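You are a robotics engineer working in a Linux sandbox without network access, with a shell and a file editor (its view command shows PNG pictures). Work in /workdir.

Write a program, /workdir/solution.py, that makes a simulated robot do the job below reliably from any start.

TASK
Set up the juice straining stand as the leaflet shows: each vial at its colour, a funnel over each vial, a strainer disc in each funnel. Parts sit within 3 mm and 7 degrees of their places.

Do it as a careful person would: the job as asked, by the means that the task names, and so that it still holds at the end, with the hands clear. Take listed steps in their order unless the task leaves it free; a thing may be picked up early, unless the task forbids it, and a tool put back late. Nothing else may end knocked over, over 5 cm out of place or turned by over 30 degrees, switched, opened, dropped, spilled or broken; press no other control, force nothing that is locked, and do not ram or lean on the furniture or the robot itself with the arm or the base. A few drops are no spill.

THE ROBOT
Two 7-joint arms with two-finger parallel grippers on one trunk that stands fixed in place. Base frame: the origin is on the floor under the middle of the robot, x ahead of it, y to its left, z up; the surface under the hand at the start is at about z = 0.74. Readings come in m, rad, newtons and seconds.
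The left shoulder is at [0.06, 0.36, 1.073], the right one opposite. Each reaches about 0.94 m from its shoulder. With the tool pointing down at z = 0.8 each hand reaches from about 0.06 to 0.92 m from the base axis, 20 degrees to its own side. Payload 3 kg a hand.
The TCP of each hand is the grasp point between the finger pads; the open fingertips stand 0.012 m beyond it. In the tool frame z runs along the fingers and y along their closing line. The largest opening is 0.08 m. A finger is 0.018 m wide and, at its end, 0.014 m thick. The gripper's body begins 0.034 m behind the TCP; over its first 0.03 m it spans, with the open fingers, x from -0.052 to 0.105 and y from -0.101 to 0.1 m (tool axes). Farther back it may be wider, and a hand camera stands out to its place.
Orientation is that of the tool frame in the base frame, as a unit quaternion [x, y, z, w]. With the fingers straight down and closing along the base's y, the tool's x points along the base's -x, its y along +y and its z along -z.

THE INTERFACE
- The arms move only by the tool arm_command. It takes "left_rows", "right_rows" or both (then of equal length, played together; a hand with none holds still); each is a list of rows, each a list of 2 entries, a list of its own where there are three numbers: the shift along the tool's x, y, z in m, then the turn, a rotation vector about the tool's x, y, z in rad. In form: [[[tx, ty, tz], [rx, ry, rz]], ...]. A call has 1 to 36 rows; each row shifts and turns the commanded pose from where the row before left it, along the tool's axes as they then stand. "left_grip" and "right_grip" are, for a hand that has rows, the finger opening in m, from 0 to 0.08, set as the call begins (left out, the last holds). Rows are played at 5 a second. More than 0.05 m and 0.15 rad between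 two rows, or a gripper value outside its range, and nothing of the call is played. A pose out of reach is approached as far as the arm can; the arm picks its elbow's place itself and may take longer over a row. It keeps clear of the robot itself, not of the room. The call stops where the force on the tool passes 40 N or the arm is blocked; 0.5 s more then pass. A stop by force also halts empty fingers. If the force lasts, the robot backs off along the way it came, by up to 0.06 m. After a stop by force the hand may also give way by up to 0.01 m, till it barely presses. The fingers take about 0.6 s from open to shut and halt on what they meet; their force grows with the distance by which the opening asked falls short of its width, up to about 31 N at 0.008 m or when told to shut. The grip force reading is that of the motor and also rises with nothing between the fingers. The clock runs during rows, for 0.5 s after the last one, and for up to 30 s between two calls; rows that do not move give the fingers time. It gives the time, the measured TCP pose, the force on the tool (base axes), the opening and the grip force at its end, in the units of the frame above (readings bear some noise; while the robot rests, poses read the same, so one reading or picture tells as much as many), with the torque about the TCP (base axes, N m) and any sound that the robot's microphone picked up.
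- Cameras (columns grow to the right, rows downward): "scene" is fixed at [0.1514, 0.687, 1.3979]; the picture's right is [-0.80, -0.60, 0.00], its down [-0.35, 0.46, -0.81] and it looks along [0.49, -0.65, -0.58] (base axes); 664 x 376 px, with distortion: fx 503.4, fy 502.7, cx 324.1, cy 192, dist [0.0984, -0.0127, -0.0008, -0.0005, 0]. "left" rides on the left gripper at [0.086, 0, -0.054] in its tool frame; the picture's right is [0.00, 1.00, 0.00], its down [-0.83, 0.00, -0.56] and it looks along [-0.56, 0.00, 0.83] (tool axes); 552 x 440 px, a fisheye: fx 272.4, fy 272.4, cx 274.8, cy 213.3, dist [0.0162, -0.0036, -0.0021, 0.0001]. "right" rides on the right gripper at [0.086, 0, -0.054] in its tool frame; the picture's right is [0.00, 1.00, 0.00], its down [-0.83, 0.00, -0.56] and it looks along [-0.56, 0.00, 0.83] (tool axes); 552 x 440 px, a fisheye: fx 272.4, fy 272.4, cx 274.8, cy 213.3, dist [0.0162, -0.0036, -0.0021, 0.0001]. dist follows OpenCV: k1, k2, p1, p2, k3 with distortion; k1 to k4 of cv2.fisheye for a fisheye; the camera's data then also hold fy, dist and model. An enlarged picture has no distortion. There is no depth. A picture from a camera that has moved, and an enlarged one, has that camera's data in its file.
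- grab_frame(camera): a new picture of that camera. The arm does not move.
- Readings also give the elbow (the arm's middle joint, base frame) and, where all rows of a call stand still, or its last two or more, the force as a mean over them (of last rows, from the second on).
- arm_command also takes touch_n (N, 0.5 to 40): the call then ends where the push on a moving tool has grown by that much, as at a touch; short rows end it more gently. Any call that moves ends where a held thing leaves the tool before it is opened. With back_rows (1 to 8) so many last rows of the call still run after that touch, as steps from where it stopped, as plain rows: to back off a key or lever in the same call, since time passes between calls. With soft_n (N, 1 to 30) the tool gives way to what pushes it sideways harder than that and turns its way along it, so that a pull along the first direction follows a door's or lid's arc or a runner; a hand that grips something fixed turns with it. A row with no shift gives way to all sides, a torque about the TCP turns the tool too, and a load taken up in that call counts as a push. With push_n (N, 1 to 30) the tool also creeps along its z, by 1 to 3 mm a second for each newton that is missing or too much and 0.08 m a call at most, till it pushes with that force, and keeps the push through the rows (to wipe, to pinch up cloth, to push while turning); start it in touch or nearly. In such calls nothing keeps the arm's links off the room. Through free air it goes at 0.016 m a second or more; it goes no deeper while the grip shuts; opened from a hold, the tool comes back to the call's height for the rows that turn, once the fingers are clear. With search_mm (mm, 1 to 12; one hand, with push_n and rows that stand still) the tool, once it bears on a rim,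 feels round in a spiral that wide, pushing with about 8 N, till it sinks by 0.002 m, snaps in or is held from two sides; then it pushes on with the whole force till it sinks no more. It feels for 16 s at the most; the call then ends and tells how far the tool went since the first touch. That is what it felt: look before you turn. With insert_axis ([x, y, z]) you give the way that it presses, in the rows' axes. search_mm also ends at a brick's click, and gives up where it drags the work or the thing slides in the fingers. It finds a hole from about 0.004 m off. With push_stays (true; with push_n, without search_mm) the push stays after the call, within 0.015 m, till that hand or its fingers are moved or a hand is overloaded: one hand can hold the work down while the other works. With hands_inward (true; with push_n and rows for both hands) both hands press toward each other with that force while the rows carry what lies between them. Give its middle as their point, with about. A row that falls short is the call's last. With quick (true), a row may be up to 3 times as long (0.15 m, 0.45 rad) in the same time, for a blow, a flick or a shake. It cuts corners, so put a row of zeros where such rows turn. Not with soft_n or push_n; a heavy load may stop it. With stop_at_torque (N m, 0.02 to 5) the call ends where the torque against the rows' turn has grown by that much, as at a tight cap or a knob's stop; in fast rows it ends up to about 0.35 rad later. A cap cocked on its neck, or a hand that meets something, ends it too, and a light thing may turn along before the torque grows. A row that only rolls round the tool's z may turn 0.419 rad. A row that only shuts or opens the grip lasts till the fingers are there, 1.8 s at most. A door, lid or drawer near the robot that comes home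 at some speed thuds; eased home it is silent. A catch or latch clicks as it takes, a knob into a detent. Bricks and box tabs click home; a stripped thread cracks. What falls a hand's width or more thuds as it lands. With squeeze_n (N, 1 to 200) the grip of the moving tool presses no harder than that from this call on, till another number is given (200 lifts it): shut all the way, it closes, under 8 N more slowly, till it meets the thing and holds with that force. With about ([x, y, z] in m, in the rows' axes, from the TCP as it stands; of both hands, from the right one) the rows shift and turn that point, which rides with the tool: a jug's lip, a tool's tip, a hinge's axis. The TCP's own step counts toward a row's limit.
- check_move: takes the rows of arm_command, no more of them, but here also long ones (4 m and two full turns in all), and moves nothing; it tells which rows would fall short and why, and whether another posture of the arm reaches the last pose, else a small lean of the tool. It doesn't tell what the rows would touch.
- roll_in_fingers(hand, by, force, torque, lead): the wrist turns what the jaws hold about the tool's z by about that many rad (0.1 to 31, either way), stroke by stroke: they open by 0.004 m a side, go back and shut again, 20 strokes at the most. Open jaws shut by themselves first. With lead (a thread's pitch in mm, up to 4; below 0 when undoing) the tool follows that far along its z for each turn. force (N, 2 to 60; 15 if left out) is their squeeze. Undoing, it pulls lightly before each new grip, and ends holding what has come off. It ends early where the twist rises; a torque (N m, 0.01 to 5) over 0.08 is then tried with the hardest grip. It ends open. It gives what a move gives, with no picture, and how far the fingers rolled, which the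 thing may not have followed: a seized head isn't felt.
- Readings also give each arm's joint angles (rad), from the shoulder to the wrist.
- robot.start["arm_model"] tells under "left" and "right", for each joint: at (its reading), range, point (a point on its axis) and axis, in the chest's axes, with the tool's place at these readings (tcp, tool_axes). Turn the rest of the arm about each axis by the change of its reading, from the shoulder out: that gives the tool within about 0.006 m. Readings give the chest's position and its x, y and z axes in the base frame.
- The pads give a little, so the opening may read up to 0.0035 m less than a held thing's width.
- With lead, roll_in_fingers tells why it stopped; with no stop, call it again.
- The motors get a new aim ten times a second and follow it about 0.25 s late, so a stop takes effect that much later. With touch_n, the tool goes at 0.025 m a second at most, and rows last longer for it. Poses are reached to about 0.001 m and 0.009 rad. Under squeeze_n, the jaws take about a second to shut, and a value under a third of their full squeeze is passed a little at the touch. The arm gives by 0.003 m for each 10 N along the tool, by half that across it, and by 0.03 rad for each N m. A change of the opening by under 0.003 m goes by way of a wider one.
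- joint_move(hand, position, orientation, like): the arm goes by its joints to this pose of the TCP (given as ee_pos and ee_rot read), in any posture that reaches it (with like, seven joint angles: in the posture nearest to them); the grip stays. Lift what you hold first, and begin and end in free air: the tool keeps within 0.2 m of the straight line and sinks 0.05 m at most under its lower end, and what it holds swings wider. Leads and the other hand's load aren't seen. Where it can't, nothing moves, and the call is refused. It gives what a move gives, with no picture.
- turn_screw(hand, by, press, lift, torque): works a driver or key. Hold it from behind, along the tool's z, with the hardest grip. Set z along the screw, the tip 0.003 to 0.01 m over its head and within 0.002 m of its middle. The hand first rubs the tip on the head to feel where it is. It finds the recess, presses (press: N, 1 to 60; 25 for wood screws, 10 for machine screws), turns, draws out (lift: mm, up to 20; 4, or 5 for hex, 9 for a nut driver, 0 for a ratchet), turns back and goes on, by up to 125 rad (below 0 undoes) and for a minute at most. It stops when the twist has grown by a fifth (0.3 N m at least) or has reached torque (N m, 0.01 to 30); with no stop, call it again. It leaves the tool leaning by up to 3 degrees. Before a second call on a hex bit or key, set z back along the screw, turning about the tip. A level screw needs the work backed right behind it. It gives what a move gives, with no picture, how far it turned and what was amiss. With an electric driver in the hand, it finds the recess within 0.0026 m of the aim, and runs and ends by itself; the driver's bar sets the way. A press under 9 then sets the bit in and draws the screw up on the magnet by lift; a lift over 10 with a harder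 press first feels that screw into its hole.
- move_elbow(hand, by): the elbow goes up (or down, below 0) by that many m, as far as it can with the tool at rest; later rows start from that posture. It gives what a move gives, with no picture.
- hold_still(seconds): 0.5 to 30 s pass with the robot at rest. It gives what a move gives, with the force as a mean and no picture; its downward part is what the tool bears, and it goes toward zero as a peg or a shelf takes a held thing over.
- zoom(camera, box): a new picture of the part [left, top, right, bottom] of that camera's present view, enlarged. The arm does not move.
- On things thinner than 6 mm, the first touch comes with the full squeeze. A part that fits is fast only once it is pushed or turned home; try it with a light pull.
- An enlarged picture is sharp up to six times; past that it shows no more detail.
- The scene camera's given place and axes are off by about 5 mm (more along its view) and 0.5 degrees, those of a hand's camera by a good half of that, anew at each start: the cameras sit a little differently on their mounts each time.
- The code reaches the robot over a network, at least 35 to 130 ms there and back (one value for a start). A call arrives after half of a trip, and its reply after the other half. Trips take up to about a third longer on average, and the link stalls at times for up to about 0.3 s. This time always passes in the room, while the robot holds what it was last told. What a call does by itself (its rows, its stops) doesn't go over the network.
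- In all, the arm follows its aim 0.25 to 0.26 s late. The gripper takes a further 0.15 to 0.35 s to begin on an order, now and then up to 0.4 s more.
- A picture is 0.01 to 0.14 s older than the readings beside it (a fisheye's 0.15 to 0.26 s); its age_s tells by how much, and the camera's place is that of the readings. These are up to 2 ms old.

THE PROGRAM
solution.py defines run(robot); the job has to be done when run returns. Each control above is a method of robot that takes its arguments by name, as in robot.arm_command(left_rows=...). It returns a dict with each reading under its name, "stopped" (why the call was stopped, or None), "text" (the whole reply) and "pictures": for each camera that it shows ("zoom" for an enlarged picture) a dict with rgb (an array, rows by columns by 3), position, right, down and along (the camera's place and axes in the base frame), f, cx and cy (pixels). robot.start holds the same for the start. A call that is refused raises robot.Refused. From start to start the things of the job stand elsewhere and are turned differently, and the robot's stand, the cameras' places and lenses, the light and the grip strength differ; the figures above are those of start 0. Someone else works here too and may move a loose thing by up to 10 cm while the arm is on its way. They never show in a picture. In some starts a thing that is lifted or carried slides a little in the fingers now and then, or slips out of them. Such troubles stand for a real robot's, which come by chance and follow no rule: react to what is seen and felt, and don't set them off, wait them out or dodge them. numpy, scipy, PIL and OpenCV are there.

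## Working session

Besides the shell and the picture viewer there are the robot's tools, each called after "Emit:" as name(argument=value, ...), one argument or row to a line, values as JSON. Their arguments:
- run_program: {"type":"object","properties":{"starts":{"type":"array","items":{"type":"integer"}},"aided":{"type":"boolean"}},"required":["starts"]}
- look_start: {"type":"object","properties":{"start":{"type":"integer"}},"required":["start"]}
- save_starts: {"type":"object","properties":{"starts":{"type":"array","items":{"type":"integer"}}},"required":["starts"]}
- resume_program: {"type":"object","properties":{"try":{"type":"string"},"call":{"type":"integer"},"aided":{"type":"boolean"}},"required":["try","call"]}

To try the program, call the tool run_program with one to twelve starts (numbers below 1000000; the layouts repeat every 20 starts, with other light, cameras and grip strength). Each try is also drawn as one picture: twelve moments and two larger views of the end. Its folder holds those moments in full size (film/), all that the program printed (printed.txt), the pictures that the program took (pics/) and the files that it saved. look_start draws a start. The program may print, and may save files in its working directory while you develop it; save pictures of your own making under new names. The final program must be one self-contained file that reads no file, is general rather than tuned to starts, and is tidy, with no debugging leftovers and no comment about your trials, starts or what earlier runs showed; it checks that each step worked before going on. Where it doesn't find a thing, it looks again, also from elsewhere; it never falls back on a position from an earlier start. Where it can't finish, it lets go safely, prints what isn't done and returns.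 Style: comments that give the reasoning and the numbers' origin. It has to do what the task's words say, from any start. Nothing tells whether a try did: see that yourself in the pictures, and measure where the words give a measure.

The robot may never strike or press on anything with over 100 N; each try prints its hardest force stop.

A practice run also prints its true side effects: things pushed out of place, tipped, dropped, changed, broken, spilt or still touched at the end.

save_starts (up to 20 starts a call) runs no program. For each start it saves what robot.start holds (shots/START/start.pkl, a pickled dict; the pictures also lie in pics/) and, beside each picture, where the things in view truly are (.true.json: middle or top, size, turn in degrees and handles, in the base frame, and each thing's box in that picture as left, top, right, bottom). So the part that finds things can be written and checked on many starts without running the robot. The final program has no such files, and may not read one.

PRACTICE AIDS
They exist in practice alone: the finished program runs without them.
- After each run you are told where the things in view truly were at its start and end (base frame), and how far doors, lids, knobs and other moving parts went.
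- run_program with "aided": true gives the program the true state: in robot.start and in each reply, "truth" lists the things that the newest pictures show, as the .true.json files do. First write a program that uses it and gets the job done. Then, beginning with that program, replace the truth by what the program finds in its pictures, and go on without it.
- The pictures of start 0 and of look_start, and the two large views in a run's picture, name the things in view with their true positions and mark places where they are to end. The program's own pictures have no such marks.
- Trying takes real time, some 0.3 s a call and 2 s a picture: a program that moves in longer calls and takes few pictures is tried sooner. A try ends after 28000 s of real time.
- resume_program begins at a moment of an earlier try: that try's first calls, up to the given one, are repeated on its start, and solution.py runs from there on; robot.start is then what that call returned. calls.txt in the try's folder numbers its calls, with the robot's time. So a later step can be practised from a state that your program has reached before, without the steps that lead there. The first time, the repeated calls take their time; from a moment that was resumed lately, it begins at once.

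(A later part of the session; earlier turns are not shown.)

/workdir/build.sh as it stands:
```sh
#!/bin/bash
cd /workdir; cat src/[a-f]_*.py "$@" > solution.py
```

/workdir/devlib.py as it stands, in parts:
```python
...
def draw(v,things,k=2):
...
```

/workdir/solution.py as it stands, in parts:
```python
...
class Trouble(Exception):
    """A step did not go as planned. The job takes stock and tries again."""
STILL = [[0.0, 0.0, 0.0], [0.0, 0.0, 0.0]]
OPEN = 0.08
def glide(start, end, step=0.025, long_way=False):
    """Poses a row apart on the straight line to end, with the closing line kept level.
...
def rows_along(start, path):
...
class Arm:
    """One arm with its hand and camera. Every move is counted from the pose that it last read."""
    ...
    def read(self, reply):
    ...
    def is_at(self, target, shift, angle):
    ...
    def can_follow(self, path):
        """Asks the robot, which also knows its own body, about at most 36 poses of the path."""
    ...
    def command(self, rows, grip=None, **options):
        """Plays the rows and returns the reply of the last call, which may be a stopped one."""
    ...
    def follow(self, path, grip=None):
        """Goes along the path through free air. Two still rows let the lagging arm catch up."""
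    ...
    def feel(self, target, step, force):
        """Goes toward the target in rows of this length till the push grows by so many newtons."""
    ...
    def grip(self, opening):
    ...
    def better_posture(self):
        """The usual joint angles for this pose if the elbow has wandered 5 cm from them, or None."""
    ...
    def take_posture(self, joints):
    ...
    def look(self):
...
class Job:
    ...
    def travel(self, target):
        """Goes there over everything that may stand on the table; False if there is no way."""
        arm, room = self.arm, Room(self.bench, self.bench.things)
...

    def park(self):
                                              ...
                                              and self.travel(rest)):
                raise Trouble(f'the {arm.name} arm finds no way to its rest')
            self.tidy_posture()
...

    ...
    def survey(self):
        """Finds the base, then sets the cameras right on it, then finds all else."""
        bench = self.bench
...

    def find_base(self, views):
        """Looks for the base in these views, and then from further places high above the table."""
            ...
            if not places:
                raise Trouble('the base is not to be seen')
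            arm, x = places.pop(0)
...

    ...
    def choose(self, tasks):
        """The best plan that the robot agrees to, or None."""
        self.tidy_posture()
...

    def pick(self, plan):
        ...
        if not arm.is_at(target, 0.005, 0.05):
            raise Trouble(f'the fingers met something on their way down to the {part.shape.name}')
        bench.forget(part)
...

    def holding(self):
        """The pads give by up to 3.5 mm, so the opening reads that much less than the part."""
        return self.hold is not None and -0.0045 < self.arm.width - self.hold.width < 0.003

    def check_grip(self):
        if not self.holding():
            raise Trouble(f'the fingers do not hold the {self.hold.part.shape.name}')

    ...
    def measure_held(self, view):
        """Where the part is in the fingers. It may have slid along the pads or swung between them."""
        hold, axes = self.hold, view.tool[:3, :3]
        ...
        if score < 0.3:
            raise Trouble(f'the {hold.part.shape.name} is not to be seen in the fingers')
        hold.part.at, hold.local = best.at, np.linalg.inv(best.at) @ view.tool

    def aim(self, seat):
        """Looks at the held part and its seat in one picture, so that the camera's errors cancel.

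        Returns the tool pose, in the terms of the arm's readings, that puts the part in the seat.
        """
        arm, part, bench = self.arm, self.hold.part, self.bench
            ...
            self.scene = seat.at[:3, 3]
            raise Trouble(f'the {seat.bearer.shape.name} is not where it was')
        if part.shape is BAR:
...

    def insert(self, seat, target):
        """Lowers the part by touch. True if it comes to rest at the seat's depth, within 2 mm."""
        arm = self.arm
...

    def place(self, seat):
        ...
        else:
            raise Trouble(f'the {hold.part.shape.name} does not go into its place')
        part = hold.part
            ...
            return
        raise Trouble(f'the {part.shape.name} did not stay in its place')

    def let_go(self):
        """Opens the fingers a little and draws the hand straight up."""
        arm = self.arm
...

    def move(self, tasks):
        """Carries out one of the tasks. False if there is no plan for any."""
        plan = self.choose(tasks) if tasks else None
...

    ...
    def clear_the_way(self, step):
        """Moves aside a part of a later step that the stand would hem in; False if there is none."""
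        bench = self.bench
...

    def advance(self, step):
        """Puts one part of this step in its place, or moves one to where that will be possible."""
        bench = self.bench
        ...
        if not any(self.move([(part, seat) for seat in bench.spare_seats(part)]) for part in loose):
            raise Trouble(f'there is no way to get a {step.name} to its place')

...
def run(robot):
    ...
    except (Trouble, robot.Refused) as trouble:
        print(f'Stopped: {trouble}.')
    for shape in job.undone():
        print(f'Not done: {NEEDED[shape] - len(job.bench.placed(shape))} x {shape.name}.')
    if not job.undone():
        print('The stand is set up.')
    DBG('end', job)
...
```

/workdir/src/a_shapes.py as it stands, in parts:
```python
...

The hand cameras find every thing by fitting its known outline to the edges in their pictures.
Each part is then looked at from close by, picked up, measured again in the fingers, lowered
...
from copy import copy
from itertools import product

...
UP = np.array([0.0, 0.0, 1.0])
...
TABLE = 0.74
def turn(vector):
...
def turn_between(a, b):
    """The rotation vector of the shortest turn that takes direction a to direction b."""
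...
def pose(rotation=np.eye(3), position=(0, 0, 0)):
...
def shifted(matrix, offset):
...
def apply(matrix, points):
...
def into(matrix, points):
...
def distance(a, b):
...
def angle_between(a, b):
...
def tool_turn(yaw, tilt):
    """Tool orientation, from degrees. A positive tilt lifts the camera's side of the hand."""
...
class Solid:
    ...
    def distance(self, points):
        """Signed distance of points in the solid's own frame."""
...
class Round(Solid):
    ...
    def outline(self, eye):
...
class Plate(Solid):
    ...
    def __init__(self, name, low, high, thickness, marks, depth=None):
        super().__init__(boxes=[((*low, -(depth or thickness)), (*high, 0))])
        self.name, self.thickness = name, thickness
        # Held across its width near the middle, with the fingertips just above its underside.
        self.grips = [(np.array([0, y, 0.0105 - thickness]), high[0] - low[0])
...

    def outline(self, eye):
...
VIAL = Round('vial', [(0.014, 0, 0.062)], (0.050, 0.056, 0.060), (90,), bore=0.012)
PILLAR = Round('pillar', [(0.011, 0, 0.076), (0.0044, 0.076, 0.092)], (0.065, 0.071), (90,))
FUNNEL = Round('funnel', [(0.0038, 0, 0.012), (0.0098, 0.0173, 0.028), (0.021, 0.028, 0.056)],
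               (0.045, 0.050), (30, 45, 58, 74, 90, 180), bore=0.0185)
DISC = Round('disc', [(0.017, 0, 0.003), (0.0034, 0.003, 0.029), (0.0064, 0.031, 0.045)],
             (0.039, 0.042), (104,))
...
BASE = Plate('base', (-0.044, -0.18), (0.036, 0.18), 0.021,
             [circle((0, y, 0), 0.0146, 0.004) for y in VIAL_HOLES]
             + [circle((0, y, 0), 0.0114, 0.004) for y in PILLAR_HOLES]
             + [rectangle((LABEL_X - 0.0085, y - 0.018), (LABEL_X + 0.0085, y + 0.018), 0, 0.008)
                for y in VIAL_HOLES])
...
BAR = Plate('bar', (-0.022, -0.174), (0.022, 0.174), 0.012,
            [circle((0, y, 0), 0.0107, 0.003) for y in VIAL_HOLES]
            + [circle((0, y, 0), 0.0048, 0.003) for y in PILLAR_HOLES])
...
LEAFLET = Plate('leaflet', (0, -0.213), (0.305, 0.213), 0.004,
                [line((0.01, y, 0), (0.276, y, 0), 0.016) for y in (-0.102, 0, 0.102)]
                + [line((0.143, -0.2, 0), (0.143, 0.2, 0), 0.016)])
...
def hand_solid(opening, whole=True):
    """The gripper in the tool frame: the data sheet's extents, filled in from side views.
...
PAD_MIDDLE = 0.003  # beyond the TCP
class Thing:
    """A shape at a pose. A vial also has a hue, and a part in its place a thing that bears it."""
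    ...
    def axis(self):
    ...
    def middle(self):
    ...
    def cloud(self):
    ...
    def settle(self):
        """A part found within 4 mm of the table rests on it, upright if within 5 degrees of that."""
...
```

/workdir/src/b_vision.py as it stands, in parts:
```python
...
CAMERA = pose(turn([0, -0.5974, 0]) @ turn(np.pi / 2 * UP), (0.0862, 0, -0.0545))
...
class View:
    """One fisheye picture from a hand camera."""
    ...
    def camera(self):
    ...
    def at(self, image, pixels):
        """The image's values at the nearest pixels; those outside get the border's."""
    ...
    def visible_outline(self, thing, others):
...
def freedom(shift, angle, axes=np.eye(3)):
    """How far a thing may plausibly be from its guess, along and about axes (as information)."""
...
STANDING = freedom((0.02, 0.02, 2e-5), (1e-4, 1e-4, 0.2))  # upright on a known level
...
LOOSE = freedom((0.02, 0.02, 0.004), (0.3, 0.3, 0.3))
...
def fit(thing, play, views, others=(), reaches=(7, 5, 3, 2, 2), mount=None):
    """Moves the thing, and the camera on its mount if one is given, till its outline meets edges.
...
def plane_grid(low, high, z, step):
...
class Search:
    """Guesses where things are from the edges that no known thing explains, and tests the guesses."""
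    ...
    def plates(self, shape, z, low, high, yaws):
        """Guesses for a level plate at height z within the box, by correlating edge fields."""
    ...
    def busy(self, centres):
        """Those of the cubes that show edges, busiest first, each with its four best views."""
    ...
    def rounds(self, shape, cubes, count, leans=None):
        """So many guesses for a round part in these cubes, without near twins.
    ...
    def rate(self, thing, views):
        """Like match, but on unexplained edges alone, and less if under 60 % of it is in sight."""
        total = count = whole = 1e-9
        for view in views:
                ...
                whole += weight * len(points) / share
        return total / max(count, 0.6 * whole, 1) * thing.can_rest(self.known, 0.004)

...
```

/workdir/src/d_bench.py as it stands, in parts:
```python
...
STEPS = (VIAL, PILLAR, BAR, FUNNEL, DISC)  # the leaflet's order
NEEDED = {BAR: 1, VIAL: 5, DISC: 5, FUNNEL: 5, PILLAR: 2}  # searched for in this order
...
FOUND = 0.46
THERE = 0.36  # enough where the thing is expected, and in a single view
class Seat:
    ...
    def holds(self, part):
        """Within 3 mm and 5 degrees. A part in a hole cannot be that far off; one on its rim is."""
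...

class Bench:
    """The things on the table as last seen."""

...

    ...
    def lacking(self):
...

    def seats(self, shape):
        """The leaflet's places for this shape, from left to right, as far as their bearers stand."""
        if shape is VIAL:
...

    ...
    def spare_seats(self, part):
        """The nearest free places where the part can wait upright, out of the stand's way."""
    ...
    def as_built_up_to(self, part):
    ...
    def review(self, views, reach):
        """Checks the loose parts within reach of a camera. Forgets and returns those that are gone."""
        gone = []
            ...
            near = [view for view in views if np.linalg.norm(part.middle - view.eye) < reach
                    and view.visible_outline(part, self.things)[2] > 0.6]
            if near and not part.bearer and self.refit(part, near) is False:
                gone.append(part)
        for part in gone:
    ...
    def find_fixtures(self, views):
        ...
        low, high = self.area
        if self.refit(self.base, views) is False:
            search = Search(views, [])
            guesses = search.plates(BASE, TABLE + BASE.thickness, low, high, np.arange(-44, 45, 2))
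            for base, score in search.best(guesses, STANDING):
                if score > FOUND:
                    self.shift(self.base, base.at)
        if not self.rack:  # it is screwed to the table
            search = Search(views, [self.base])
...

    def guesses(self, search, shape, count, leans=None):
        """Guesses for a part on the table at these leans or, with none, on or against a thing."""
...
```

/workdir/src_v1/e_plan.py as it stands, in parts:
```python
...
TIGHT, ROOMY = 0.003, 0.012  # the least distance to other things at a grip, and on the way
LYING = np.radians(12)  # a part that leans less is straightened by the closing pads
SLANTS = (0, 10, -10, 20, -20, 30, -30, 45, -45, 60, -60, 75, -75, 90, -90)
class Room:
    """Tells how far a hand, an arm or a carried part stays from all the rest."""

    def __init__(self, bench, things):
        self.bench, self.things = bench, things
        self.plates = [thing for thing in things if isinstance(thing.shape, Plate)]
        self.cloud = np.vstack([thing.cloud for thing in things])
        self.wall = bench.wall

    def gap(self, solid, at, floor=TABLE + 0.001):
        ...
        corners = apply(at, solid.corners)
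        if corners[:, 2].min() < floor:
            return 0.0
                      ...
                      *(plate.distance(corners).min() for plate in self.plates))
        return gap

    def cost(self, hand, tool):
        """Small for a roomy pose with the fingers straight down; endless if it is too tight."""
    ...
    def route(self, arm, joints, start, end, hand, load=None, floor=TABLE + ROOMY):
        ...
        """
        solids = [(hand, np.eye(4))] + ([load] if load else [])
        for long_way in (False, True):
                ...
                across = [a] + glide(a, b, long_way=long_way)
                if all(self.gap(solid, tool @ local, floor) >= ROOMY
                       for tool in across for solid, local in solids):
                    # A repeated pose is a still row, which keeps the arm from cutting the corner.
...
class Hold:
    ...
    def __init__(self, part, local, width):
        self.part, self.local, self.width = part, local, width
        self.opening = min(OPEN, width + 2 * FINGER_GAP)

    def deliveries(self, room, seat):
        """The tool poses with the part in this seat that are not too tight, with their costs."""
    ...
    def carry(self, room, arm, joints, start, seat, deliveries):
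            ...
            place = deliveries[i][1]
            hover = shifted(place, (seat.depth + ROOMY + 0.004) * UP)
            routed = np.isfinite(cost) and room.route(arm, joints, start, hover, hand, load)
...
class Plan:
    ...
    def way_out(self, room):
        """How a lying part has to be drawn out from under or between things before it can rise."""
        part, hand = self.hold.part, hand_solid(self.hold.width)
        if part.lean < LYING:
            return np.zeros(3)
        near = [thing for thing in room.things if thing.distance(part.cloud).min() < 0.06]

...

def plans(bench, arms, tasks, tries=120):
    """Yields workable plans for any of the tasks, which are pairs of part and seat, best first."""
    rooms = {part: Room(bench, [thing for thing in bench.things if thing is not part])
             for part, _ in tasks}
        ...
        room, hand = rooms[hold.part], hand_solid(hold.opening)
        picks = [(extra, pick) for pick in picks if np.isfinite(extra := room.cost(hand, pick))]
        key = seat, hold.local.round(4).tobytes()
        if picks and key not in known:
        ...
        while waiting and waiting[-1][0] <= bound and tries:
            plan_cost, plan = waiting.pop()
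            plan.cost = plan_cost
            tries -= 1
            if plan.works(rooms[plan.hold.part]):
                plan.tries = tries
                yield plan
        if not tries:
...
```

```bash
cd /workdir; python - <<'E'
import re
def sub(f,a,b):
    s=open(f).read(); assert s.count(a)==1,(f,a,s.count(a)); open(f,'w').write(s.replace(a,b))
B='src/b_vision.py'
sub(B,'''        """Like match, but on unexplained edges alone, and less if under 60 % of it is in sight."""
''','''        """Like match, but on unexplained edges alone, and less if too little of it is in sight."""
        enough = 0.3 if thing.shape is LEAFLET else 0.6  # the leaflet never fits into one picture
''')
sub(B,'max(count, 0.6 * whole, 1)','max(count, enough * whole, 1)')

D='src/d_bench.py'
sub(D,'''class Bench:
''','''def find_base(views, low, high):
    """The base, if the views show it within this box."""
    search = Search(views, [])
    guesses = search.plates(BASE, TABLE + BASE.thickness, low, high, np.arange(-44, 45, 2))
    return next((base for base, score in search.best(guesses, STANDING) if score > 0.42), None)


class Bench:
''')
sub(D,'''        if self.refit(self.base, views) is False:
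            search = Search(views, [])
            guesses = search.plates(BASE, TABLE + BASE.thickness, low, high, np.arange(-44, 45, 2))
            for base, score in search.best(guesses, STANDING):
                if score > FOUND:
                    self.shift(self.base, base.at)
''','''        if self.refit(self.base, views) is False and (base := find_base(views, low, high)):
            self.shift(self.base, base.at)
''')
sub(D,'''        """Checks the loose parts within reach of a camera. Forgets and returns those that are gone."""''',
'''        """Checks the parts within reach of a camera. Forgets and returns those that are gone."""''')
sub(D,'''                    and view.visible_outline(part, self.things)[2] > 0.6]
            if near and not part.bearer and self.refit(part, near) is False:
''','''                    and view.visible_outline(part, self.things)[2] > 0.6]
            if near and self.refit(part, near) is False:
''')
s=open(D).read(); i=s.index('    def guesses(self')
s=s[:i]+'''    def guesses(self, search, shape, count, leans=None, box=None):
        """Guesses for a part on the table at these leans or, with none, on or against a thing."""
        low, high = box or self.area
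        if shape is BAR:
            return [guess for rise in ([0] if leans else np.arange(0.012, 0.11, 0.012))
                    for guess in search.plates(BAR, TABLE + BAR.thickness + rise, low, high,
                                               np.arange(-90, 90, 2))]
        layers = TABLE + Search.CUBE * np.arange(0.5, 1 if leans else 6)
        centres = np.vstack([plane_grid(low, high, z, Search.CUBE).reshape(-1, 3) for z in layers])
        if leans:
            return search.rounds(shape, search.busy(centres)[:250], count, leans)
        gaps = np.min([thing.distance(centres) for thing in self.things], 0)
        return search.rounds(shape, search.busy(centres[gaps < 0.04])[:100], count)

    def suspects(self, views, on_table):
        """Where the lacking parts might be, with how well they match there."""
        search = Search(views, self.things)
        return [suspect for shape in self.lacking() for suspect in search.best(
            self.guesses(search, shape, 30, (0, *shape.leans) if on_table else None), LOOSE, 4)]

    def identify(self, guess, views):
        """The lacking part that best explains close views of the guess's spot, and its match."""
        search, found = Search(views, self.things), [(guess, 0.0)]
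        box = guess.middle[:2] - 0.03, guess.middle[:2] + 0.035
        for shape in self.lacking():
            guesses = (self.guesses(search, shape, 10, (0, *shape.leans), box)
                       + self.guesses(search, shape, 10, None, box))
            found += search.best(guesses + [copy(guess)] * (guess.shape is shape), LOOSE)
        return max(found, key=lambda pair: pair[1])
'''
open(D,'w').write(s)
sub('src/a_shapes.py','''        self.name, self.thickness = name, thickness
''','''        self.name, self.thickness, self.leans = name, thickness, ()
''')

E='src/e_plan.py'
sub(E,'''LYING = np''','''SAG = 0.008  # more room under a carried part, which may slide down in the fingers
HOVER = ROOMY + SAG + 0.001  # from so far above the rim of its seat a part is aimed
LYING = np''')
sub(E,'''    """Tells how far a hand, an arm or a carried part stays from all the rest."""

    def __init__(self, bench, things):
        self.bench, self.things = bench, things
''','''    """Tells how far a hand, an arm or a carried part stays from all the rest.

    slack is added to every distance, so that a plan under way survives a new measurement.
    """

    def __init__(self, bench, things, slack=0.0):
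        self.bench, self.things, self.slack = bench, things, slack
''')
sub(E,'''        if corners[:, 2].min() < floor:''','''        if corners[:, 2].min() + self.slack < floor:''')
sub(E,'''        return gap

    def cost''','''        return min(ROOMY, gap + self.slack)

    def cost''')
sub(E,'''                if all(self.gap(solid, tool @ local, floor) >= ROOMY
                       for tool in across for solid, local in solids):''','''                if all(self.gap(solid, shifted(tool @ local, -sag * UP), floor) >= ROOMY
                       for tool in across for solid, local, sag in solids):''')
sub(E,'''        solids = [(hand, np.eye(4))] + ([load] if load else [])''','''        solids = [(hand, np.eye(4), 0)] + ([(*load, SAG)] if load else [])''')
sub(E,'''(seat.depth + ROOMY + 0.004) * UP)''','''(seat.depth + HOVER) * UP)''')
sub(E,'''            plan_cost, plan = waiting.pop()
            plan.cost = plan_cost
            tries -= 1
            if plan.works(rooms[plan.hold.part]):
                plan.tries = tries
                yield plan''','''            plan, tries = waiting.pop()[1], tries - 1
            if plan.works(rooms[plan.hold.part]):
                yield plan''')
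sub(E,'''        """How a lying part has to be drawn out from under or between things before it can rise."""
        part, hand = self.hold.part, hand_solid(self.hold.width)
        if part.lean < LYING:
            return np.zeros(3)
''','''        """How the part has to be drawn out from under or between things before it can rise."""
        part, hand = self.hold.part, hand_solid(self.hold.width)
        if part.lean < LYING:  # it may stand in a hole, so only what is overhead counts
            overhead = room.cloud[room.cloud[:, 2] > part.cloud[:, 2].max()]
            covered = any(np.any(part.distance(overhead - rise * UP) < 0)
                          for rise in np.arange(0.01, 0.06, 0.01))
            return None if covered else np.zeros(3)
''')
sub(E,'''def plans(bench, arms, tasks, tries=120):
    """Yields workable plans for any of the tasks, which are pairs of part and seat, best first."""
''','''def plans(bench, arms, tasks, failed=(), tries=120):
    """Yields workable plans for any of the tasks, which are pairs of part and seat, best first.

    A pick costs more for each of the failed ones that it resembles.
    """
''')
sub(E,'''        picks = [(extra, pick) for pick in picks if np.isfinite(extra := room.cost(hand, pick))]
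''','''        picks = [(extra + 2 * sum(distance(pick, other) < 0.02 and angle_between(pick, other) < 0.4
                                  for other in failed), pick)
                 for pick in picks if np.isfinite(extra := room.cost(hand, pick))]
''')
E
cat > src/f_job.py <<'E'


# ---------------------------------------------------------------------------------------------
# The job

# The first views, as x and y from the base's middle, yaw and tilt; y and yaw are mirrored for
# the right hand. At 0.21 m over the table the hand passes over all parts, and this close to
# the base it stays in front of the leaflet.
SURVEY = ((0, 0.16, -70, 10), (-0.06, 0.04, 0, 20), (-0.06, 0.36, 0, 25), (0.04, 0.38, 0, 0),
          (0.03, 0.25, 70, 10))
LOOKOUT = TABLE + 0.21
SLACK = 0.002  # of the 3 mm that a plan keeps free, measuring again may use up so much


class Job:
    def __init__(self, robot):
        self.robot, self.bench = robot, Bench()
        self.arms = [Arm(robot, 'left'), Arm(robot, 'right')]
        self.arm = None  # the arm at work; the other one rests
        self.hold = None  # how it holds a part, while it does
        self.scene = None  # where the last part was handled
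        self.failed = []  # tool poses at which a pick failed
        self.refuted = []  # guesses that a close look has ruled out

    def room(self):
        return Room(self.bench, self.bench.things, SLACK)

    # Getting about with an empty hand

    def travel(self, arm, target):
        """Goes there over everything that may stand on the table; False if there is no way."""
        routed = self.room().route(arm, arm.joints, arm.tool, target, hand_solid(OPEN),
                                   floor=TABLE + 0.14)
        if routed:
            self.use(arm)
            if arm.can_follow(routed[0]):
                arm.follow(routed[0])
                return True
        return False

    def park(self):
        arm = self.arm
        if arm:
            rest = arm.rest(self.bench.wall)
            # Near the shoulder or at full stretch the hand cannot rise straight up to its rest.
            if not self.travel(arm, rest) and not (self.travel(arm, shifted(rest, -0.24 * UP))
                                                   and self.travel(arm, rest)):
                raise Trouble(f'the {arm.name} arm finds no way to its rest')
            self.tidy_posture()
        self.arm = None

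    def use(self, arm):
        if arm is not self.arm:
            self.park()
            self.arm = arm

    def tidy_posture(self):
        """The elbow drifts from move to move, and would in time reach the wall or a joint's stop."""
        arm = self.arm
        if arm and arm.better_posture() is not None:
            clear = pose(arm.tool[:3, :3], (*arm.tool[:2, 3], LOOKOUT + 0.01))
            if arm.tool[2, 3] > LOOKOUT or self.travel(arm, clear):
                if (joints := arm.better_posture()) is not None:
                    arm.take_posture(joints)

    # Looking

    def survey(self):
        """Finds the base, then sets the cameras right on it, then finds all else."""
        bench = self.bench
        views = [View(self.robot.start['pictures'][arm.name], arm.mount, arm.width)
                 for arm in self.arms]
        lookouts = [(arm, x) for x in (0.45, 0.65) for arm in self.arms]
        while not (base := find_base(views, (0.25, -0.4), (0.95, 0.4))):  # all within reach
            if not lookouts:
                raise Trouble('the base is not to be seen')
            arm, x = lookouts.pop(0)
            arm.follow(glide(arm.tool, pose(tool_turn(0, 15), (x, 0.2 * arm.side, 1.06)), 0.04))
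            views.append(arm.look())
        bench.base, (x, y, _) = base, base.middle
        left, right = self.arms
        right.follow(glide(right.tool, right.rest(bench.wall), 0.04), OPEN)
        for arm in (left, right):
            self.use(arm)
            for dx, dy, yaw, tilt in SURVEY:
                target = pose(tool_turn(arm.side * yaw, tilt),
                              (max(x + dx, 0.4), y + arm.side * dy, LOOKOUT))
                arm.follow(glide(arm.tool, target, 0.04), OPEN)
                views.append(arm.look())
            fit(base, STANDING, [view for view in views if view.mount is arm.mount],
                reaches=(8, 6, 4, 3, 2, 2), mount=arm.mount)
        bench.read_labels(views)
        bench.find_fixtures(views)
        return views

    def look_at(self, spot, count, heading=0.0):
        """Up to so many views of the spot: along the heading, against it, then from the sides."""
        views = []
        self.tidy_posture()
        for bearing in np.degrees(heading) + np.array([0, 180, 90, -90, 45, -45]):
            # From 0.24 m up the fingertips stay over all parts; 0.14 m aside shows their flanks.
            eye = spot + turn(np.radians(bearing) * UP) @ (-0.14, 0, 0.24)
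            arms = sorted(self.arms, key=lambda arm: arm is not self.arm)
            # A hand that cannot face the spot has it in view with the camera straight down.
            for arm, (veer, tilt) in product(arms, ((0, 4), (50, 15), (-50, 15), (100, 34),
                                                    (-100, 34))):
                rotation = tool_turn(bearing + veer, tilt)
                target = pose(rotation, eye - rotation @ CAMERA[:3, 3])
                if np.isfinite(strain(arm, target)) and self.travel(arm, target):
                    views.append(arm.look())
                    break
            if len(views) == count:
                break
        return views

    def examine(self, guess):
        """Looks at a guess from close by and from several sides; takes in what it finds there."""
        bench = self.bench
        views = self.look_at(guess.middle, 3, np.arctan2(guess.axis[1], guess.axis[0]))
        part, score = bench.identify(guess, views) if len(views) > 1 else (guess, 0)
        if score > FOUND:
            part.settle()
            bench.admit(part, views)
        if part not in bench.parts:
            self.refuted.append(guess)
        return views

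    def find_parts(self, views):
        """Takes in what plainly stands upright, then examines the best guesses for the rest."""
        bench = self.bench
        bench.find_upright(views)
        for on_table in (True, False):
            # What fell is more likely near where it was handled: 0.1 m weighs like 0.02 of match.
            ranked = sorted(bench.suspects(views, on_table), key=lambda pair: -pair[1] + (
                0 if self.scene is None else 0.2 * np.linalg.norm(pair[0].middle - self.scene)))
            refuted = len(self.refuted)
            for guess, score in ranked:
                new = all(np.linalg.norm(guess.middle - other.middle) > 0.025
                          for other in self.refuted + bench.parts)
                if (new and score > THERE and guess.shape in bench.lacking()
                        and len(self.refuted) < refuted + 3):
                    views += self.examine(guess)

    def take_stock(self):
        """Looks where the last part was handled and, while things are lacking, ever more widely."""
        bench, views = self.bench, []
        self.refuted = []
        tour = [bench.base.middle + (dx, dy, 0) for dy in (-0.38, 0, 0.38) for dx in (-0.06, 0.16)]
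        spot = tour[2] if self.scene is None else np.r_[self.scene[:2], TABLE + 0.02]
        tour.sort(key=lambda place: np.linalg.norm(place - spot))
        for places, count in (([spot], 3), (tour[:2], 2), (tour[2:], 2)):
            for place in places:
                views += self.look_at(place, count)
            bench.find_fixtures(views)
            bench.review(views, 0.4)
            self.find_parts(views)
            if bench.complete():
                return

    def inspect(self):
        """Looks along the whole stand and checks that every part is still in its place."""
        bench = self.bench
        views = [view for y in (-0.09, 0.09)
                 for view in self.look_at(apply(bench.base.at, np.array([0, y, 0.04])), 1)]
        bench.refit(bench.base, views)
        gone = bench.review(views, 0.4)
        if gone:
            self.scene = gone[0].middle
            raise Trouble(f'a {gone[0].shape.name} is not where it was')

    # Handling one part

    def choose(self, tasks):
        """The best plan that the robot agrees to, or None."""
        self.tidy_posture()
        for plan in islice(plans(self.bench, self.arms, tasks, self.failed), 12):
            self.use(plan.arm)
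            if plan.arm.can_follow(plan.path):
                return plan
        return None

    def pick(self, plan):
        arm, bench, hold, part = plan.arm, self.bench, plan.hold, plan.hold.part
        self.scene, planned = part.middle, Thing(part.shape, part.at)
        arm.follow(plan.approach, hold.opening)
        gone = bench.review([arm.look()], 0.3)
        if gone or np.linalg.norm(part.middle - planned.middle) > 0.006:
            self.scene = gone[0].middle if gone else self.scene
            raise Trouble(f'a {(gone or [part])[0].shape.name} is not where it was')
        target = part.at @ np.linalg.inv(planned.at) @ plan.pick
        self.failed.append(target)  # till it has worked
        arm.follow(glide(arm.tool, shifted(target, 0.035 * UP)))
        arm.feel(target, 0.005, 6)
        if not arm.is_at(target, 0.005, 0.05):
            raise Trouble(f'the fingers met something on their way down to the {part.shape.name}')
        bench.forget(part)
        arm.grip(0)
        # The pads centre the part between them; along them it stays where it stood.
        offset = into(arm.tool, target[:3, 3]) * [1, 0, 1]
        hold.local = hold.local @ pose(position=-offset)
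        self.hold = hold
        self.check_grip()
        if plan.draw.any():
            arm.follow(glide(arm.tool, shifted(arm.tool, plan.draw), 0.004))
        self.failed.pop()

    def holding(self):
        """The pads give by up to 3.5 mm, so the opening reads that much less than the part."""
        return self.hold is not None and -0.0045 < self.arm.width - self.hold.width < 0.003

    def check_grip(self):
        if not self.holding():
            raise Trouble(f'the fingers do not hold the {self.hold.part.shape.name}')

    def way_to(self, seat):
        arm, hold, room = self.arm, self.hold, self.room()
        return hold.carry(room, arm, arm.joints, arm.tool, seat, hold.deliveries(room, seat))

    def carry(self, seat):
        path = self.way_to(seat)
        if not path:
            raise Trouble(f'there is no free way for the {self.hold.part.shape.name}')
        try:
            self.arm.follow(path)
        finally:
            self.scene = self.arm.tool[:3, 3]
        self.check_grip()

    def measure_held(self, view):
        """Where the part is in the fingers. It may have slid along the pads or swung between them."""
        hold, axes = self.hold, view.tool[:3, :3]
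        play = freedom((0.004, 0.0004, 0.006), (0.015, 0.2, 0.015), axes)
        tried = []
        for slides, swings in ((((0, 0), (0, 0.008), (0, -0.008), (0, 0.016)), (0, -9, 9)),
                               (product((-0.007, 0, 0.007), (-0.008, 0, 0.008, 0.016, 0.024)),
                                range(-36, 37, 9))):
            for (across, along), swing in product(slides, swings):
                rotation = turn([0, np.radians(swing), 0])
                slip = pose(rotation, (across, 0, along) + PAD_MIDDLE * (UP - rotation[:, 2]))
                guess = Thing(hold.part.shape, view.tool @ slip @ np.linalg.inv(hold.local))
                fit(guess, play, [view], reaches=(12, 8, 5, 3, 2, 2))
                tried.append((match(guess, [view])[0], guess))
            score, best = max(tried, key=lambda pair: pair[0])
            if score > 0.55:
                break
        if score < 0.3:
            raise Trouble(f'the {hold.part.shape.name} is not to be seen in the fingers')
        hold.part.at, hold.local = best.at, np.linalg.inv(best.at) @ view.tool

    def aim(self, seat):
        """Looks at the held part and its seat in one picture, so that the camera's errors cancel.

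        Returns the tool pose, in the terms of the arm's readings, that puts the part in the seat.
        """
        arm, part, bench = self.arm, self.hold.part, self.bench
        view = arm.look()
        self.measure_held(view)
        if bench.refit(seat.bearer, [view], [part]) is False:
            self.scene = seat.at[:3, 3]
            raise Trouble(f'the {seat.bearer.shape.name} is not where it was')
        if part.shape is BAR:
            goal = min(spins(BAR, seat.at), key=lambda at: angle_between(at, part.at))
        else:
            goal = pose(turn(turn_between(part.axis, UP)) @ part.at[:3, :3], seat.at[:3, 3])
        return goal @ np.linalg.inv(part.at) @ arm.tool

    def insert(self, seat, target):
        """Lowers the part by touch. True if it comes to rest at the seat's depth, within 2 mm."""
        arm = self.arm

        def high():
            self.check_grip()
            return arm.tool[2, 3] - target[2, 3] > 0.002

        above = shifted(target, (seat.depth + 0.004) * UP)
        arm.feel(above, 0.004, 4)
        if not arm.is_at(above, 0.004, 0.05):
            return False
        arm.settle(above)
        # The arm stops 0.25 s late; rows of 1.5 mm keep that to 2 mm, or some 6 N. A part that
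        # rubs on the wall of its hole needs the firmer push; one on the rim needs the search.
        for force in (3, 6):
            if high():
                arm.feel(shifted(target, -0.004 * UP), 0.0015, force)
        if high() and seat.depth and seat.shape is not BAR:
            arm.command([STILL] * 5, push_n=6, search_mm=3, insert_axis=(-arm.tool[2, :3]).tolist())
        if high() or arm.tool[2, 3] - target[2, 3] < -0.002 or not arm.is_at(target, 0.006, 0.1):
            return False
        if seat.shape in (FUNNEL, DISC):
            # Their seats leave them 0.9 and 1.5 mm of play, which would add up: centre them.
            arm.settle(pose(target[:3, :3], (*target[:2, 3], arm.tool[2, 3] + 0.0007)))
        return True

    def place(self, seat):
        arm, hold, bench = self.arm, self.hold, self.bench
        self.carry(seat)
        for _ in range(5):
            target = self.aim(seat)
            hover = shifted(target, (seat.depth + HOVER) * UP)
            roomy = self.room().gap(hand_solid(hold.opening), target) > TIGHT
            if not roomy or not arm.is_at(hover, 0.02, 0.1):  # the part has slipped by much
                self.carry(seat)
            elif self.insert(seat, target):
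                break
            else:
                arm.follow(glide(arm.tool, shifted(arm.tool, (hover - arm.tool)[2, 3] * UP), 0.008))
        else:
            raise Trouble(f'the {hold.part.shape.name} does not go into its place')
        part = hold.part
        part.at = target @ np.linalg.inv(hold.local)
        part.at = pose(turn(turn_between(part.axis, UP)) @ part.at[:3, :3], seat.at[:3, 3])
        bench.parts.append(part)
        self.let_go()
        view = arm.look()
        bench.refit(seat.bearer, [view])
        if bench.refit(part, [view]) is False or not seat.holds(part):
            bench.forget(part)
            raise Trouble(f'the {part.shape.name} did not stay in its place')
        bench.note_seat(part)

    def let_go(self):
        """Opens the fingers a little and draws the hand straight up."""
        arm = self.arm
        if self.hold:
            arm.grip(min(OPEN, max(arm.width, self.hold.width) + 2 * FINGER_GAP))
        self.hold = None
        arm.follow(glide(arm.tool, shifted(arm.tool, 0.045 * UP), 0.012))

    def move(self, tasks):
        """Carries out one of the tasks. False if there is no plan for any."""
        plan = self.choose(tasks) if tasks else None
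        if plan:
            self.pick(plan)
            self.place(plan.seat)
        return plan is not None

    # The order of work

    def clear_the_way(self, step):
        """Moves aside a part of a later step that the stand would hem in; False if there is none."""
        bench = self.bench
        for shape in STEPS[STEPS.index(step) + 1:]:
            for part in bench.loose(shape):
                if bench.base.distance(part.cloud).min() < 0.11 and not part.vetted:
                    part.vetted, later = True, bench.as_built_up_to(part)
                    plan = next(plans(later, self.arms, [(part, later.seats(shape)[0])], tries=30),
                                None)
                    if (not plan or plan.gap < 0.006) and self.move(
                            [(part, seat) for seat in bench.spare_seats(part)]):
                        return True
        return False

    def advance(self, step):
        """Puts one part of this step in its place, or moves one to where that will be possible."""
        bench = self.bench
        loose, seats = bench.loose(step), bench.free(bench.seats(step))
        if step in (FUNNEL, DISC):
            seats = seats[:1]  # from left to right, so the right hand has room beside each
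        lying = [part for part in loose if part.lean > LYING]
        # Lying parts need a slanted hand at the stand, so they go first, while there is room.
        for parts in (lying, loose):
            if self.move([(part, seat) for part, seat in product(parts, seats)
                          if bench.suits(part, seat)]):
                return
        if not any(self.move([(part, seat) for seat in bench.spare_seats(part)]) for part in loose):
            raise Trouble(f'there is no way to get a {step.name} to its place')

    def free_hand(self):
        """Sets down what the hand still holds, if need be right where it is, and lets go."""
        arm, hold = self.arm, self.hold
        arm.read(self.robot.hold_still(seconds=1))  # what fell comes to rest meanwhile
        if self.holding():
            hold.part.at = arm.tool @ np.linalg.inv(hold.local)
            seat = next(filter(self.way_to, self.bench.spare_seats(hold.part)), None)
            if seat and not hold.stuck:
                hold.stuck = True  # should this fail as well, there is no third try
                self.place(seat)
                return
        if hold and arm.width > 0.003:
            arm.feel(pose(arm.tool[:3, :3], (*arm.tool[:2, 3], TABLE + 0.012)), 0.003, 3)
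        self.let_go()

    def undone(self):
        return [shape for shape in STEPS if len(self.bench.placed(shape)) < NEEDED[shape]]

    def work(self):
        bench = self.bench
        self.find_parts(self.survey())
        unsure, setbacks = not bench.complete(), 0
        for _ in range(80):  # 18 parts, and ample room for second tries
            try:
                if unsure:
                    self.free_hand()
                    self.take_stock()
                    unsure = False
                if not self.undone():
                    self.inspect()
                    return
                step = self.undone()[0]
                if not bench.loose(step):
                    raise Trouble(f'a {step.name} is not to be found')
                if not self.clear_the_way(step):
                    self.advance(step)
                setbacks = 0
            except (Trouble, self.robot.Refused) as trouble:
                unsure, setbacks = True, setbacks + 1
                if setbacks == 6:  # in a row, with no part moved between them
                    raise
                print(f'Taking stock: {trouble}.')


def run(robot):
    job = Job(robot)
    for stage in (job.work, job.finish):
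        try:
            stage()
        except (Trouble, robot.Refused) as trouble:
            print(f'Stopped: {trouble}.')
    for shape in job.undone():
        print(f'Not done: {NEEDED[shape] - len(job.bench.placed(shape))} x {shape.name}.')
    if not job.undone():
        print('The stand is set up.')
E
python - <<'E'
def sub(f,a,b):
    s=open(f).read(); assert s.count(a)==1,(f,a,s.count(a)); open(f,'w').write(s.replace(a,b))
sub('src/f_job.py','''                print(f'Taking stock: {trouble}.')
''','''                print(f'Taking stock: {trouble}.')

    def finish(self):
        if self.hold:
            self.hold.stuck = True
            self.free_hand()
        self.park()
''')
sub('src/a_shapes.py','from itertools import product','from itertools import islice, product')
sub('src/e_plan.py','''        self.opening = min(OPEN, width + 2 * FINGER_GAP)
''','''        self.opening = min(OPEN, width + 2 * FINGER_GAP)
        self.stuck = False  # whether the part has failed to go to a spare seat as well
''')
sub('src/d_bench.py','''    def seats(self, shape):
''','''    def complete(self):
        return bool(self.rack and self.leaflet and not self.lacking())

    def seats(self, shape):
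''')
E
cat > src/dev_on.py <<'E'


import pickle as _pk, time as _time, sys as _sys, builtins as _bi
np.set_printoptions(precision=4, suppress=True, linewidth=220)
_LOG = []; _T = [0]; _JOB = []; _M = [None]; _F = open('dbg.txt', 'w'); _T0 = _time.time()
def P(*x, loud=False):
    _bi.print(f'{_T[0]:6.1f}', *x, file=_F, flush=True)
    if loud: _bi.print(f'{_T[0]:.0f}', *x, flush=True)
def print(*x): P(*[str(a)[:150] for a in x], loud=True); _save()
def _yt(T): return f'{np.degrees(np.arctan2(-T[0,1],T[1,1])):.0f}/{np.degrees(np.arctan2(T[2,0],-T[2,2])):.0f}'
def _mm(v): return '(' + ' '.join(f'{x*1e3:.1f}' for x in v) + ')'
def _th(t): return f'{t.shape.name} {t.middle.round(3)} lean {np.degrees(t.lean):.0f} hd {np.degrees(np.arctan2(t.axis[1],t.axis[0])):.0f}'
def _save(): _pk.dump([dict(e, mount=e['mount'].error) for e in _LOG], open('log.pkl', 'wb'))
def _wrap(cls, name):
    def deco(f):
        old = getattr(cls, name); setattr(cls, name, lambda *a, **k: f(old, *a, **k)); return f
    return deco
@_wrap(Arm, 'read')
def _(old, self, reply): old(self, reply); _T[0] = reply['time_s']; self.reply = reply
@_wrap(Job, '__init__')
def _(old, self, robot): old(self, robot); _JOB.append(self)
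@_wrap(View, '__init__')
def _(old, self, picture, mount, opening):
    old(self, picture, mount, opening); self.n = len(_LOG); j = _JOB[0]
    _LOG.append(dict(pic=dict(picture), opening=opening, mount=mount, t=_T[0], hues=list(j.bench.label_hues), arm=j.arm and j.arm.name,
        arms=[(a.name, a.tool.copy(), a.joints.copy()) for a in j.arms],
        things=[(t.shape.name, t.at.copy(), t.hue, t.bearer is not None) for t in j.bench.things], held=[(j.hold.part.shape.name, j.hold.local.copy())] if j.hold else []))
_match = match
def match(*a, **k): _M[0] = _match(*a, **k); return _M[0]
@_wrap(Bench, 'refit')
def _(old, self, thing, views, *a, **k):
    m = thing.middle; r = old(self, thing, views, *a, **k)
    if thing in self.things and (r is False or _M[0][0] < .5 and r or np.linalg.norm(thing.middle - m) > .002):
        P('refit', _th(thing), _mm(thing.middle - m), f'sc {_M[0][0]:.2f} sh {_M[0][1]:.2f}', r, [v.n for v in views][-6:], 'placed' if thing.bearer else '')
    return r
@_wrap(Bench, 'admit')
def _(old, self, part, views):
    old(self, part, views); P('admit', _th(part), part in self.parts, '' if part.hue is None else f'hue {np.degrees(part.hue):.0f}', 'placed' if part.bearer else '')
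@_wrap(Bench, 'suspects')
def _(old, self, views, *a):
    t = _time.time(); r = old(self, views, *a)
    if self.lacking(): P('suspects', a, f'{_time.time()-t:.0f}s views', [v.n for v in views], *[f'\n         {_th(g)} {s:.2f}' for g, s in r])
    return r
@_wrap(Bench, 'identify')
def _(old, self, guess, views):
    t = _time.time(); r = old(self, guess, views); P('identify', _th(guess), '->', _th(r[0]), f'{r[1]:.2f}', [v.n for v in views], f'{_time.time()-t:.0f}s', loud=True); return r
@_wrap(Job, 'find_parts')
def _(old, self, views):
    old(self, views); b = self.bench
    P('found; lack', [s.name for s in b.lacking()], 'base', b.base.middle, 'rack', bool(b.rack), 'leaflet', bool(b.leaflet), f'real {_time.time()-_T0:.0f}'); _save()
@_wrap(Job, 'choose')
def _(old, self, tasks):
    t = _time.time(); plan = old(self, tasks)
    if plan: P('plan', _th(plan.hold.part), plan.arm.name, f'gap {plan.gap*1e3:.0f} {_yt(plan.pick)}>{_yt(plan.path[-1])} to', plan.seat.at[:3, 3].round(3), 'draw', _mm(plan.draw), f'{_time.time()-t:.0f}s')
    else: P('no plan for', [_th(p) for p in {p for p, _ in tasks}], f'{_time.time()-t:.0f}s')
    return plan
@_wrap(Arm, 'can_follow')
def _(old, self, path):
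    r = old(self, path)
    if not r: P('  refused', self.name, path[-1][:3, 3].round(3), _yt(path[-1]))
    return r
@_wrap(Arm, 'feel')
def _(old, self, target, step, force):
    r = old(self, target, step, force)
    P('  feel', force, _mm(self.tool[:3, 3] - target[:3, 3]), f'{angle_between(self.tool,target)*1e3:.0f}mr F', r[self.name + '_wrist_force'], 'w', self.width, (r['stopped'] or '')[:30]); return r
@_wrap(Arm, 'command')
def _(old, self, rows, grip=None, **k):
    r = old(self, rows, grip, **k)
    if 'search_mm' in k: P('  spiral', (r['stopped'] or '')[:200], loud=False)
    elif r['stopped'] and 'touch_n' not in k: P('  STOP', self.name, self.tool[:3, 3].round(3), r['stopped'][:200])
    if 'sound' in r and r['sound']: P('  sound', r['sound'])
    return r
@_wrap(Job, 'measure_held')
def _(old, self, view):
    local = self.hold.local; old(self, view); d = np.linalg.inv(self.hold.local) @ local
    P('  held', f'view {view.n} sc {_match(self.hold.part,[view])[0]:.2f} slip', _mm(d[:3, 3]), np.degrees(Rotation.from_matrix(d[:3, :3]).as_rotvec()).round(1), 'w', self.arm.width)
@_wrap(Job, 'place')
def _(old, self, seat):
    part = self.hold.part; old(self, seat); P('placed', part.shape.name, _mm(part.at[:3, 3] - seat.at[:3, 3]), 'view', len(_LOG) - 1)
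_run = run
def run(robot):
    try: _run(robot)
    finally: P('end', f'real {_time.time()-_T0:.0f}', loud=True); _save()
E
cat > src/dev_drop.py <<'E'


# practice only: opens the fingers during a carry, to exercise the recovery
_RNG = []
@_wrap(Job, 'carry')
def _(old, self, seat):
    if not _RNG: _RNG.append(np.random.default_rng(int(abs(self.bench.base.middle[0]) * 1e7) % 100000))
    rng = _RNG[0]; part = self.hold.part; self.drops = getattr(self, 'drops', 0)
    if self.drops < 5 and rng.random() < {VIAL: .3, PILLAR: .4, BAR: .5, FUNNEL: .3, DISC: .25}[part.shape] and (path := self.way_to(seat)):
        self.drops += 1; k = int(rng.uniform(.15, .95) * len(path)); arm = self.arm
        arm.follow(path[:k + 1]); P('DROP', part.shape.name, 'at', (arm.tool @ np.linalg.inv(self.hold.local))[:3, 3].round(3), loud=True)
        arm.command(rows_along(arm.tool, path[k + 1:k + 4]) + [STILL], min(.08, arm.width + .008)); arm.grip(0)
        self.scene = arm.tool[:3, 3]; self.check_grip()
    old(self, seat)
E
./build.sh src/dev_on.py; cd /tmp; python -c "
import sys; sys.path.insert(0,'/workdir'); import solution"; python -m pyflakes /workdir/solution.py 2>&1 | head
```

```text
python3.13: No module named pyflakes
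```

```bash
cd /workdir; python - <<'E'
def sub(f,a,b):
    s=open(f).read(); assert s.count(a)==1,(f,a,s.count(a)); open(f,'w').write(s.replace(a,b))
F='src/f_job.py'
sub(F,'''        routed = self.room().route(arm, arm.joints, arm.tool, target, hand_solid(OPEN),
                                   floor=TABLE + 0.14)
        if routed:''','''        room, hand = self.room(), hand_solid(arm.width)
        routed = room.gap(hand, target) >= ROOMY and room.route(
            arm, arm.joints, arm.tool, target, hand, floor=TABLE + 0.14)
        if routed:''')
sub(F,'''        bench.read_labels(views)
        bench.find_fixtures(views)
        return views''','''        bench.read_labels(views)
        return views''')
sub(F,'''        """Finds the base, then sets the cameras right on it, then finds all else."""''','''        """Finds the base, takes views all round it and sets the cameras right on its outline."""''')
sub(F,'''    def take_stock(self):
        """Looks where the last part was handled and, while things are lacking, ever more widely."""
        bench, views = self.bench, []
        self.refuted = []
        tour = [bench.base.middle + (dx, dy, 0) for dy in (-0.38, 0, 0.38) for dx in (-0.06, 0.16)]
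        spot = tour[2] if self.scene is None else np.r_[self.scene[:2], TABLE + 0.02]
        tour.sort(key=lambda place: np.linalg.norm(place - spot))
        for places, count in (([spot], 3), (tour[:2], 2), (tour[2:], 2)):
            for place in places:
                views += self.look_at(place, count)
            bench.find_fixtures(views)
            bench.review(views, 0.4)
            self.find_parts(views)
            if bench.complete():
                return
''','''    def take_stock(self, views):
        """Looks where the last part was handled and, while things are lacking, ever more widely."""
        bench, self.refuted = self.bench, []
        tour = [bench.base.middle + (dx, dy, 0) for dy in (-0.38, 0, 0.38) for dx in (-0.06, 0.16)]
        first = [] if self.scene is None else [np.r_[self.scene[:2], TABLE + 0.02]]
        tour.sort(key=lambda place: sum(np.linalg.norm(place - spot) for spot in first))
        for places, count in ((first, 3), (tour[:2], 2), (tour[2:], 2)):
            for place in places:
                views += self.look_at(place, count)
            if views:
                bench.find_fixtures(views)
                bench.review(views, 0.4)
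                self.find_parts(views)
                if bench.complete():
                    return
''')
sub(F,'''        self.find_parts(self.survey())
        unsure, setbacks = not bench.complete(), 0
''','''        views, unsure, setbacks = self.survey(), True, 0
''')
sub(F,'''                    self.take_stock()
''','''                    self.take_stock(views if self.scene is None else [])
''')
sub(F,'''        arm.follow(glide(arm.tool, shifted(arm.tool, 0.045 * UP), 0.012))
''','''        if arm.tool[2, 3] < LOOKOUT - 0.02:
            arm.follow(glide(arm.tool, shifted(arm.tool, 0.045 * UP), 0.012))
''')
E
./build.sh src/dev_on.py
```

```text
(no output)
```

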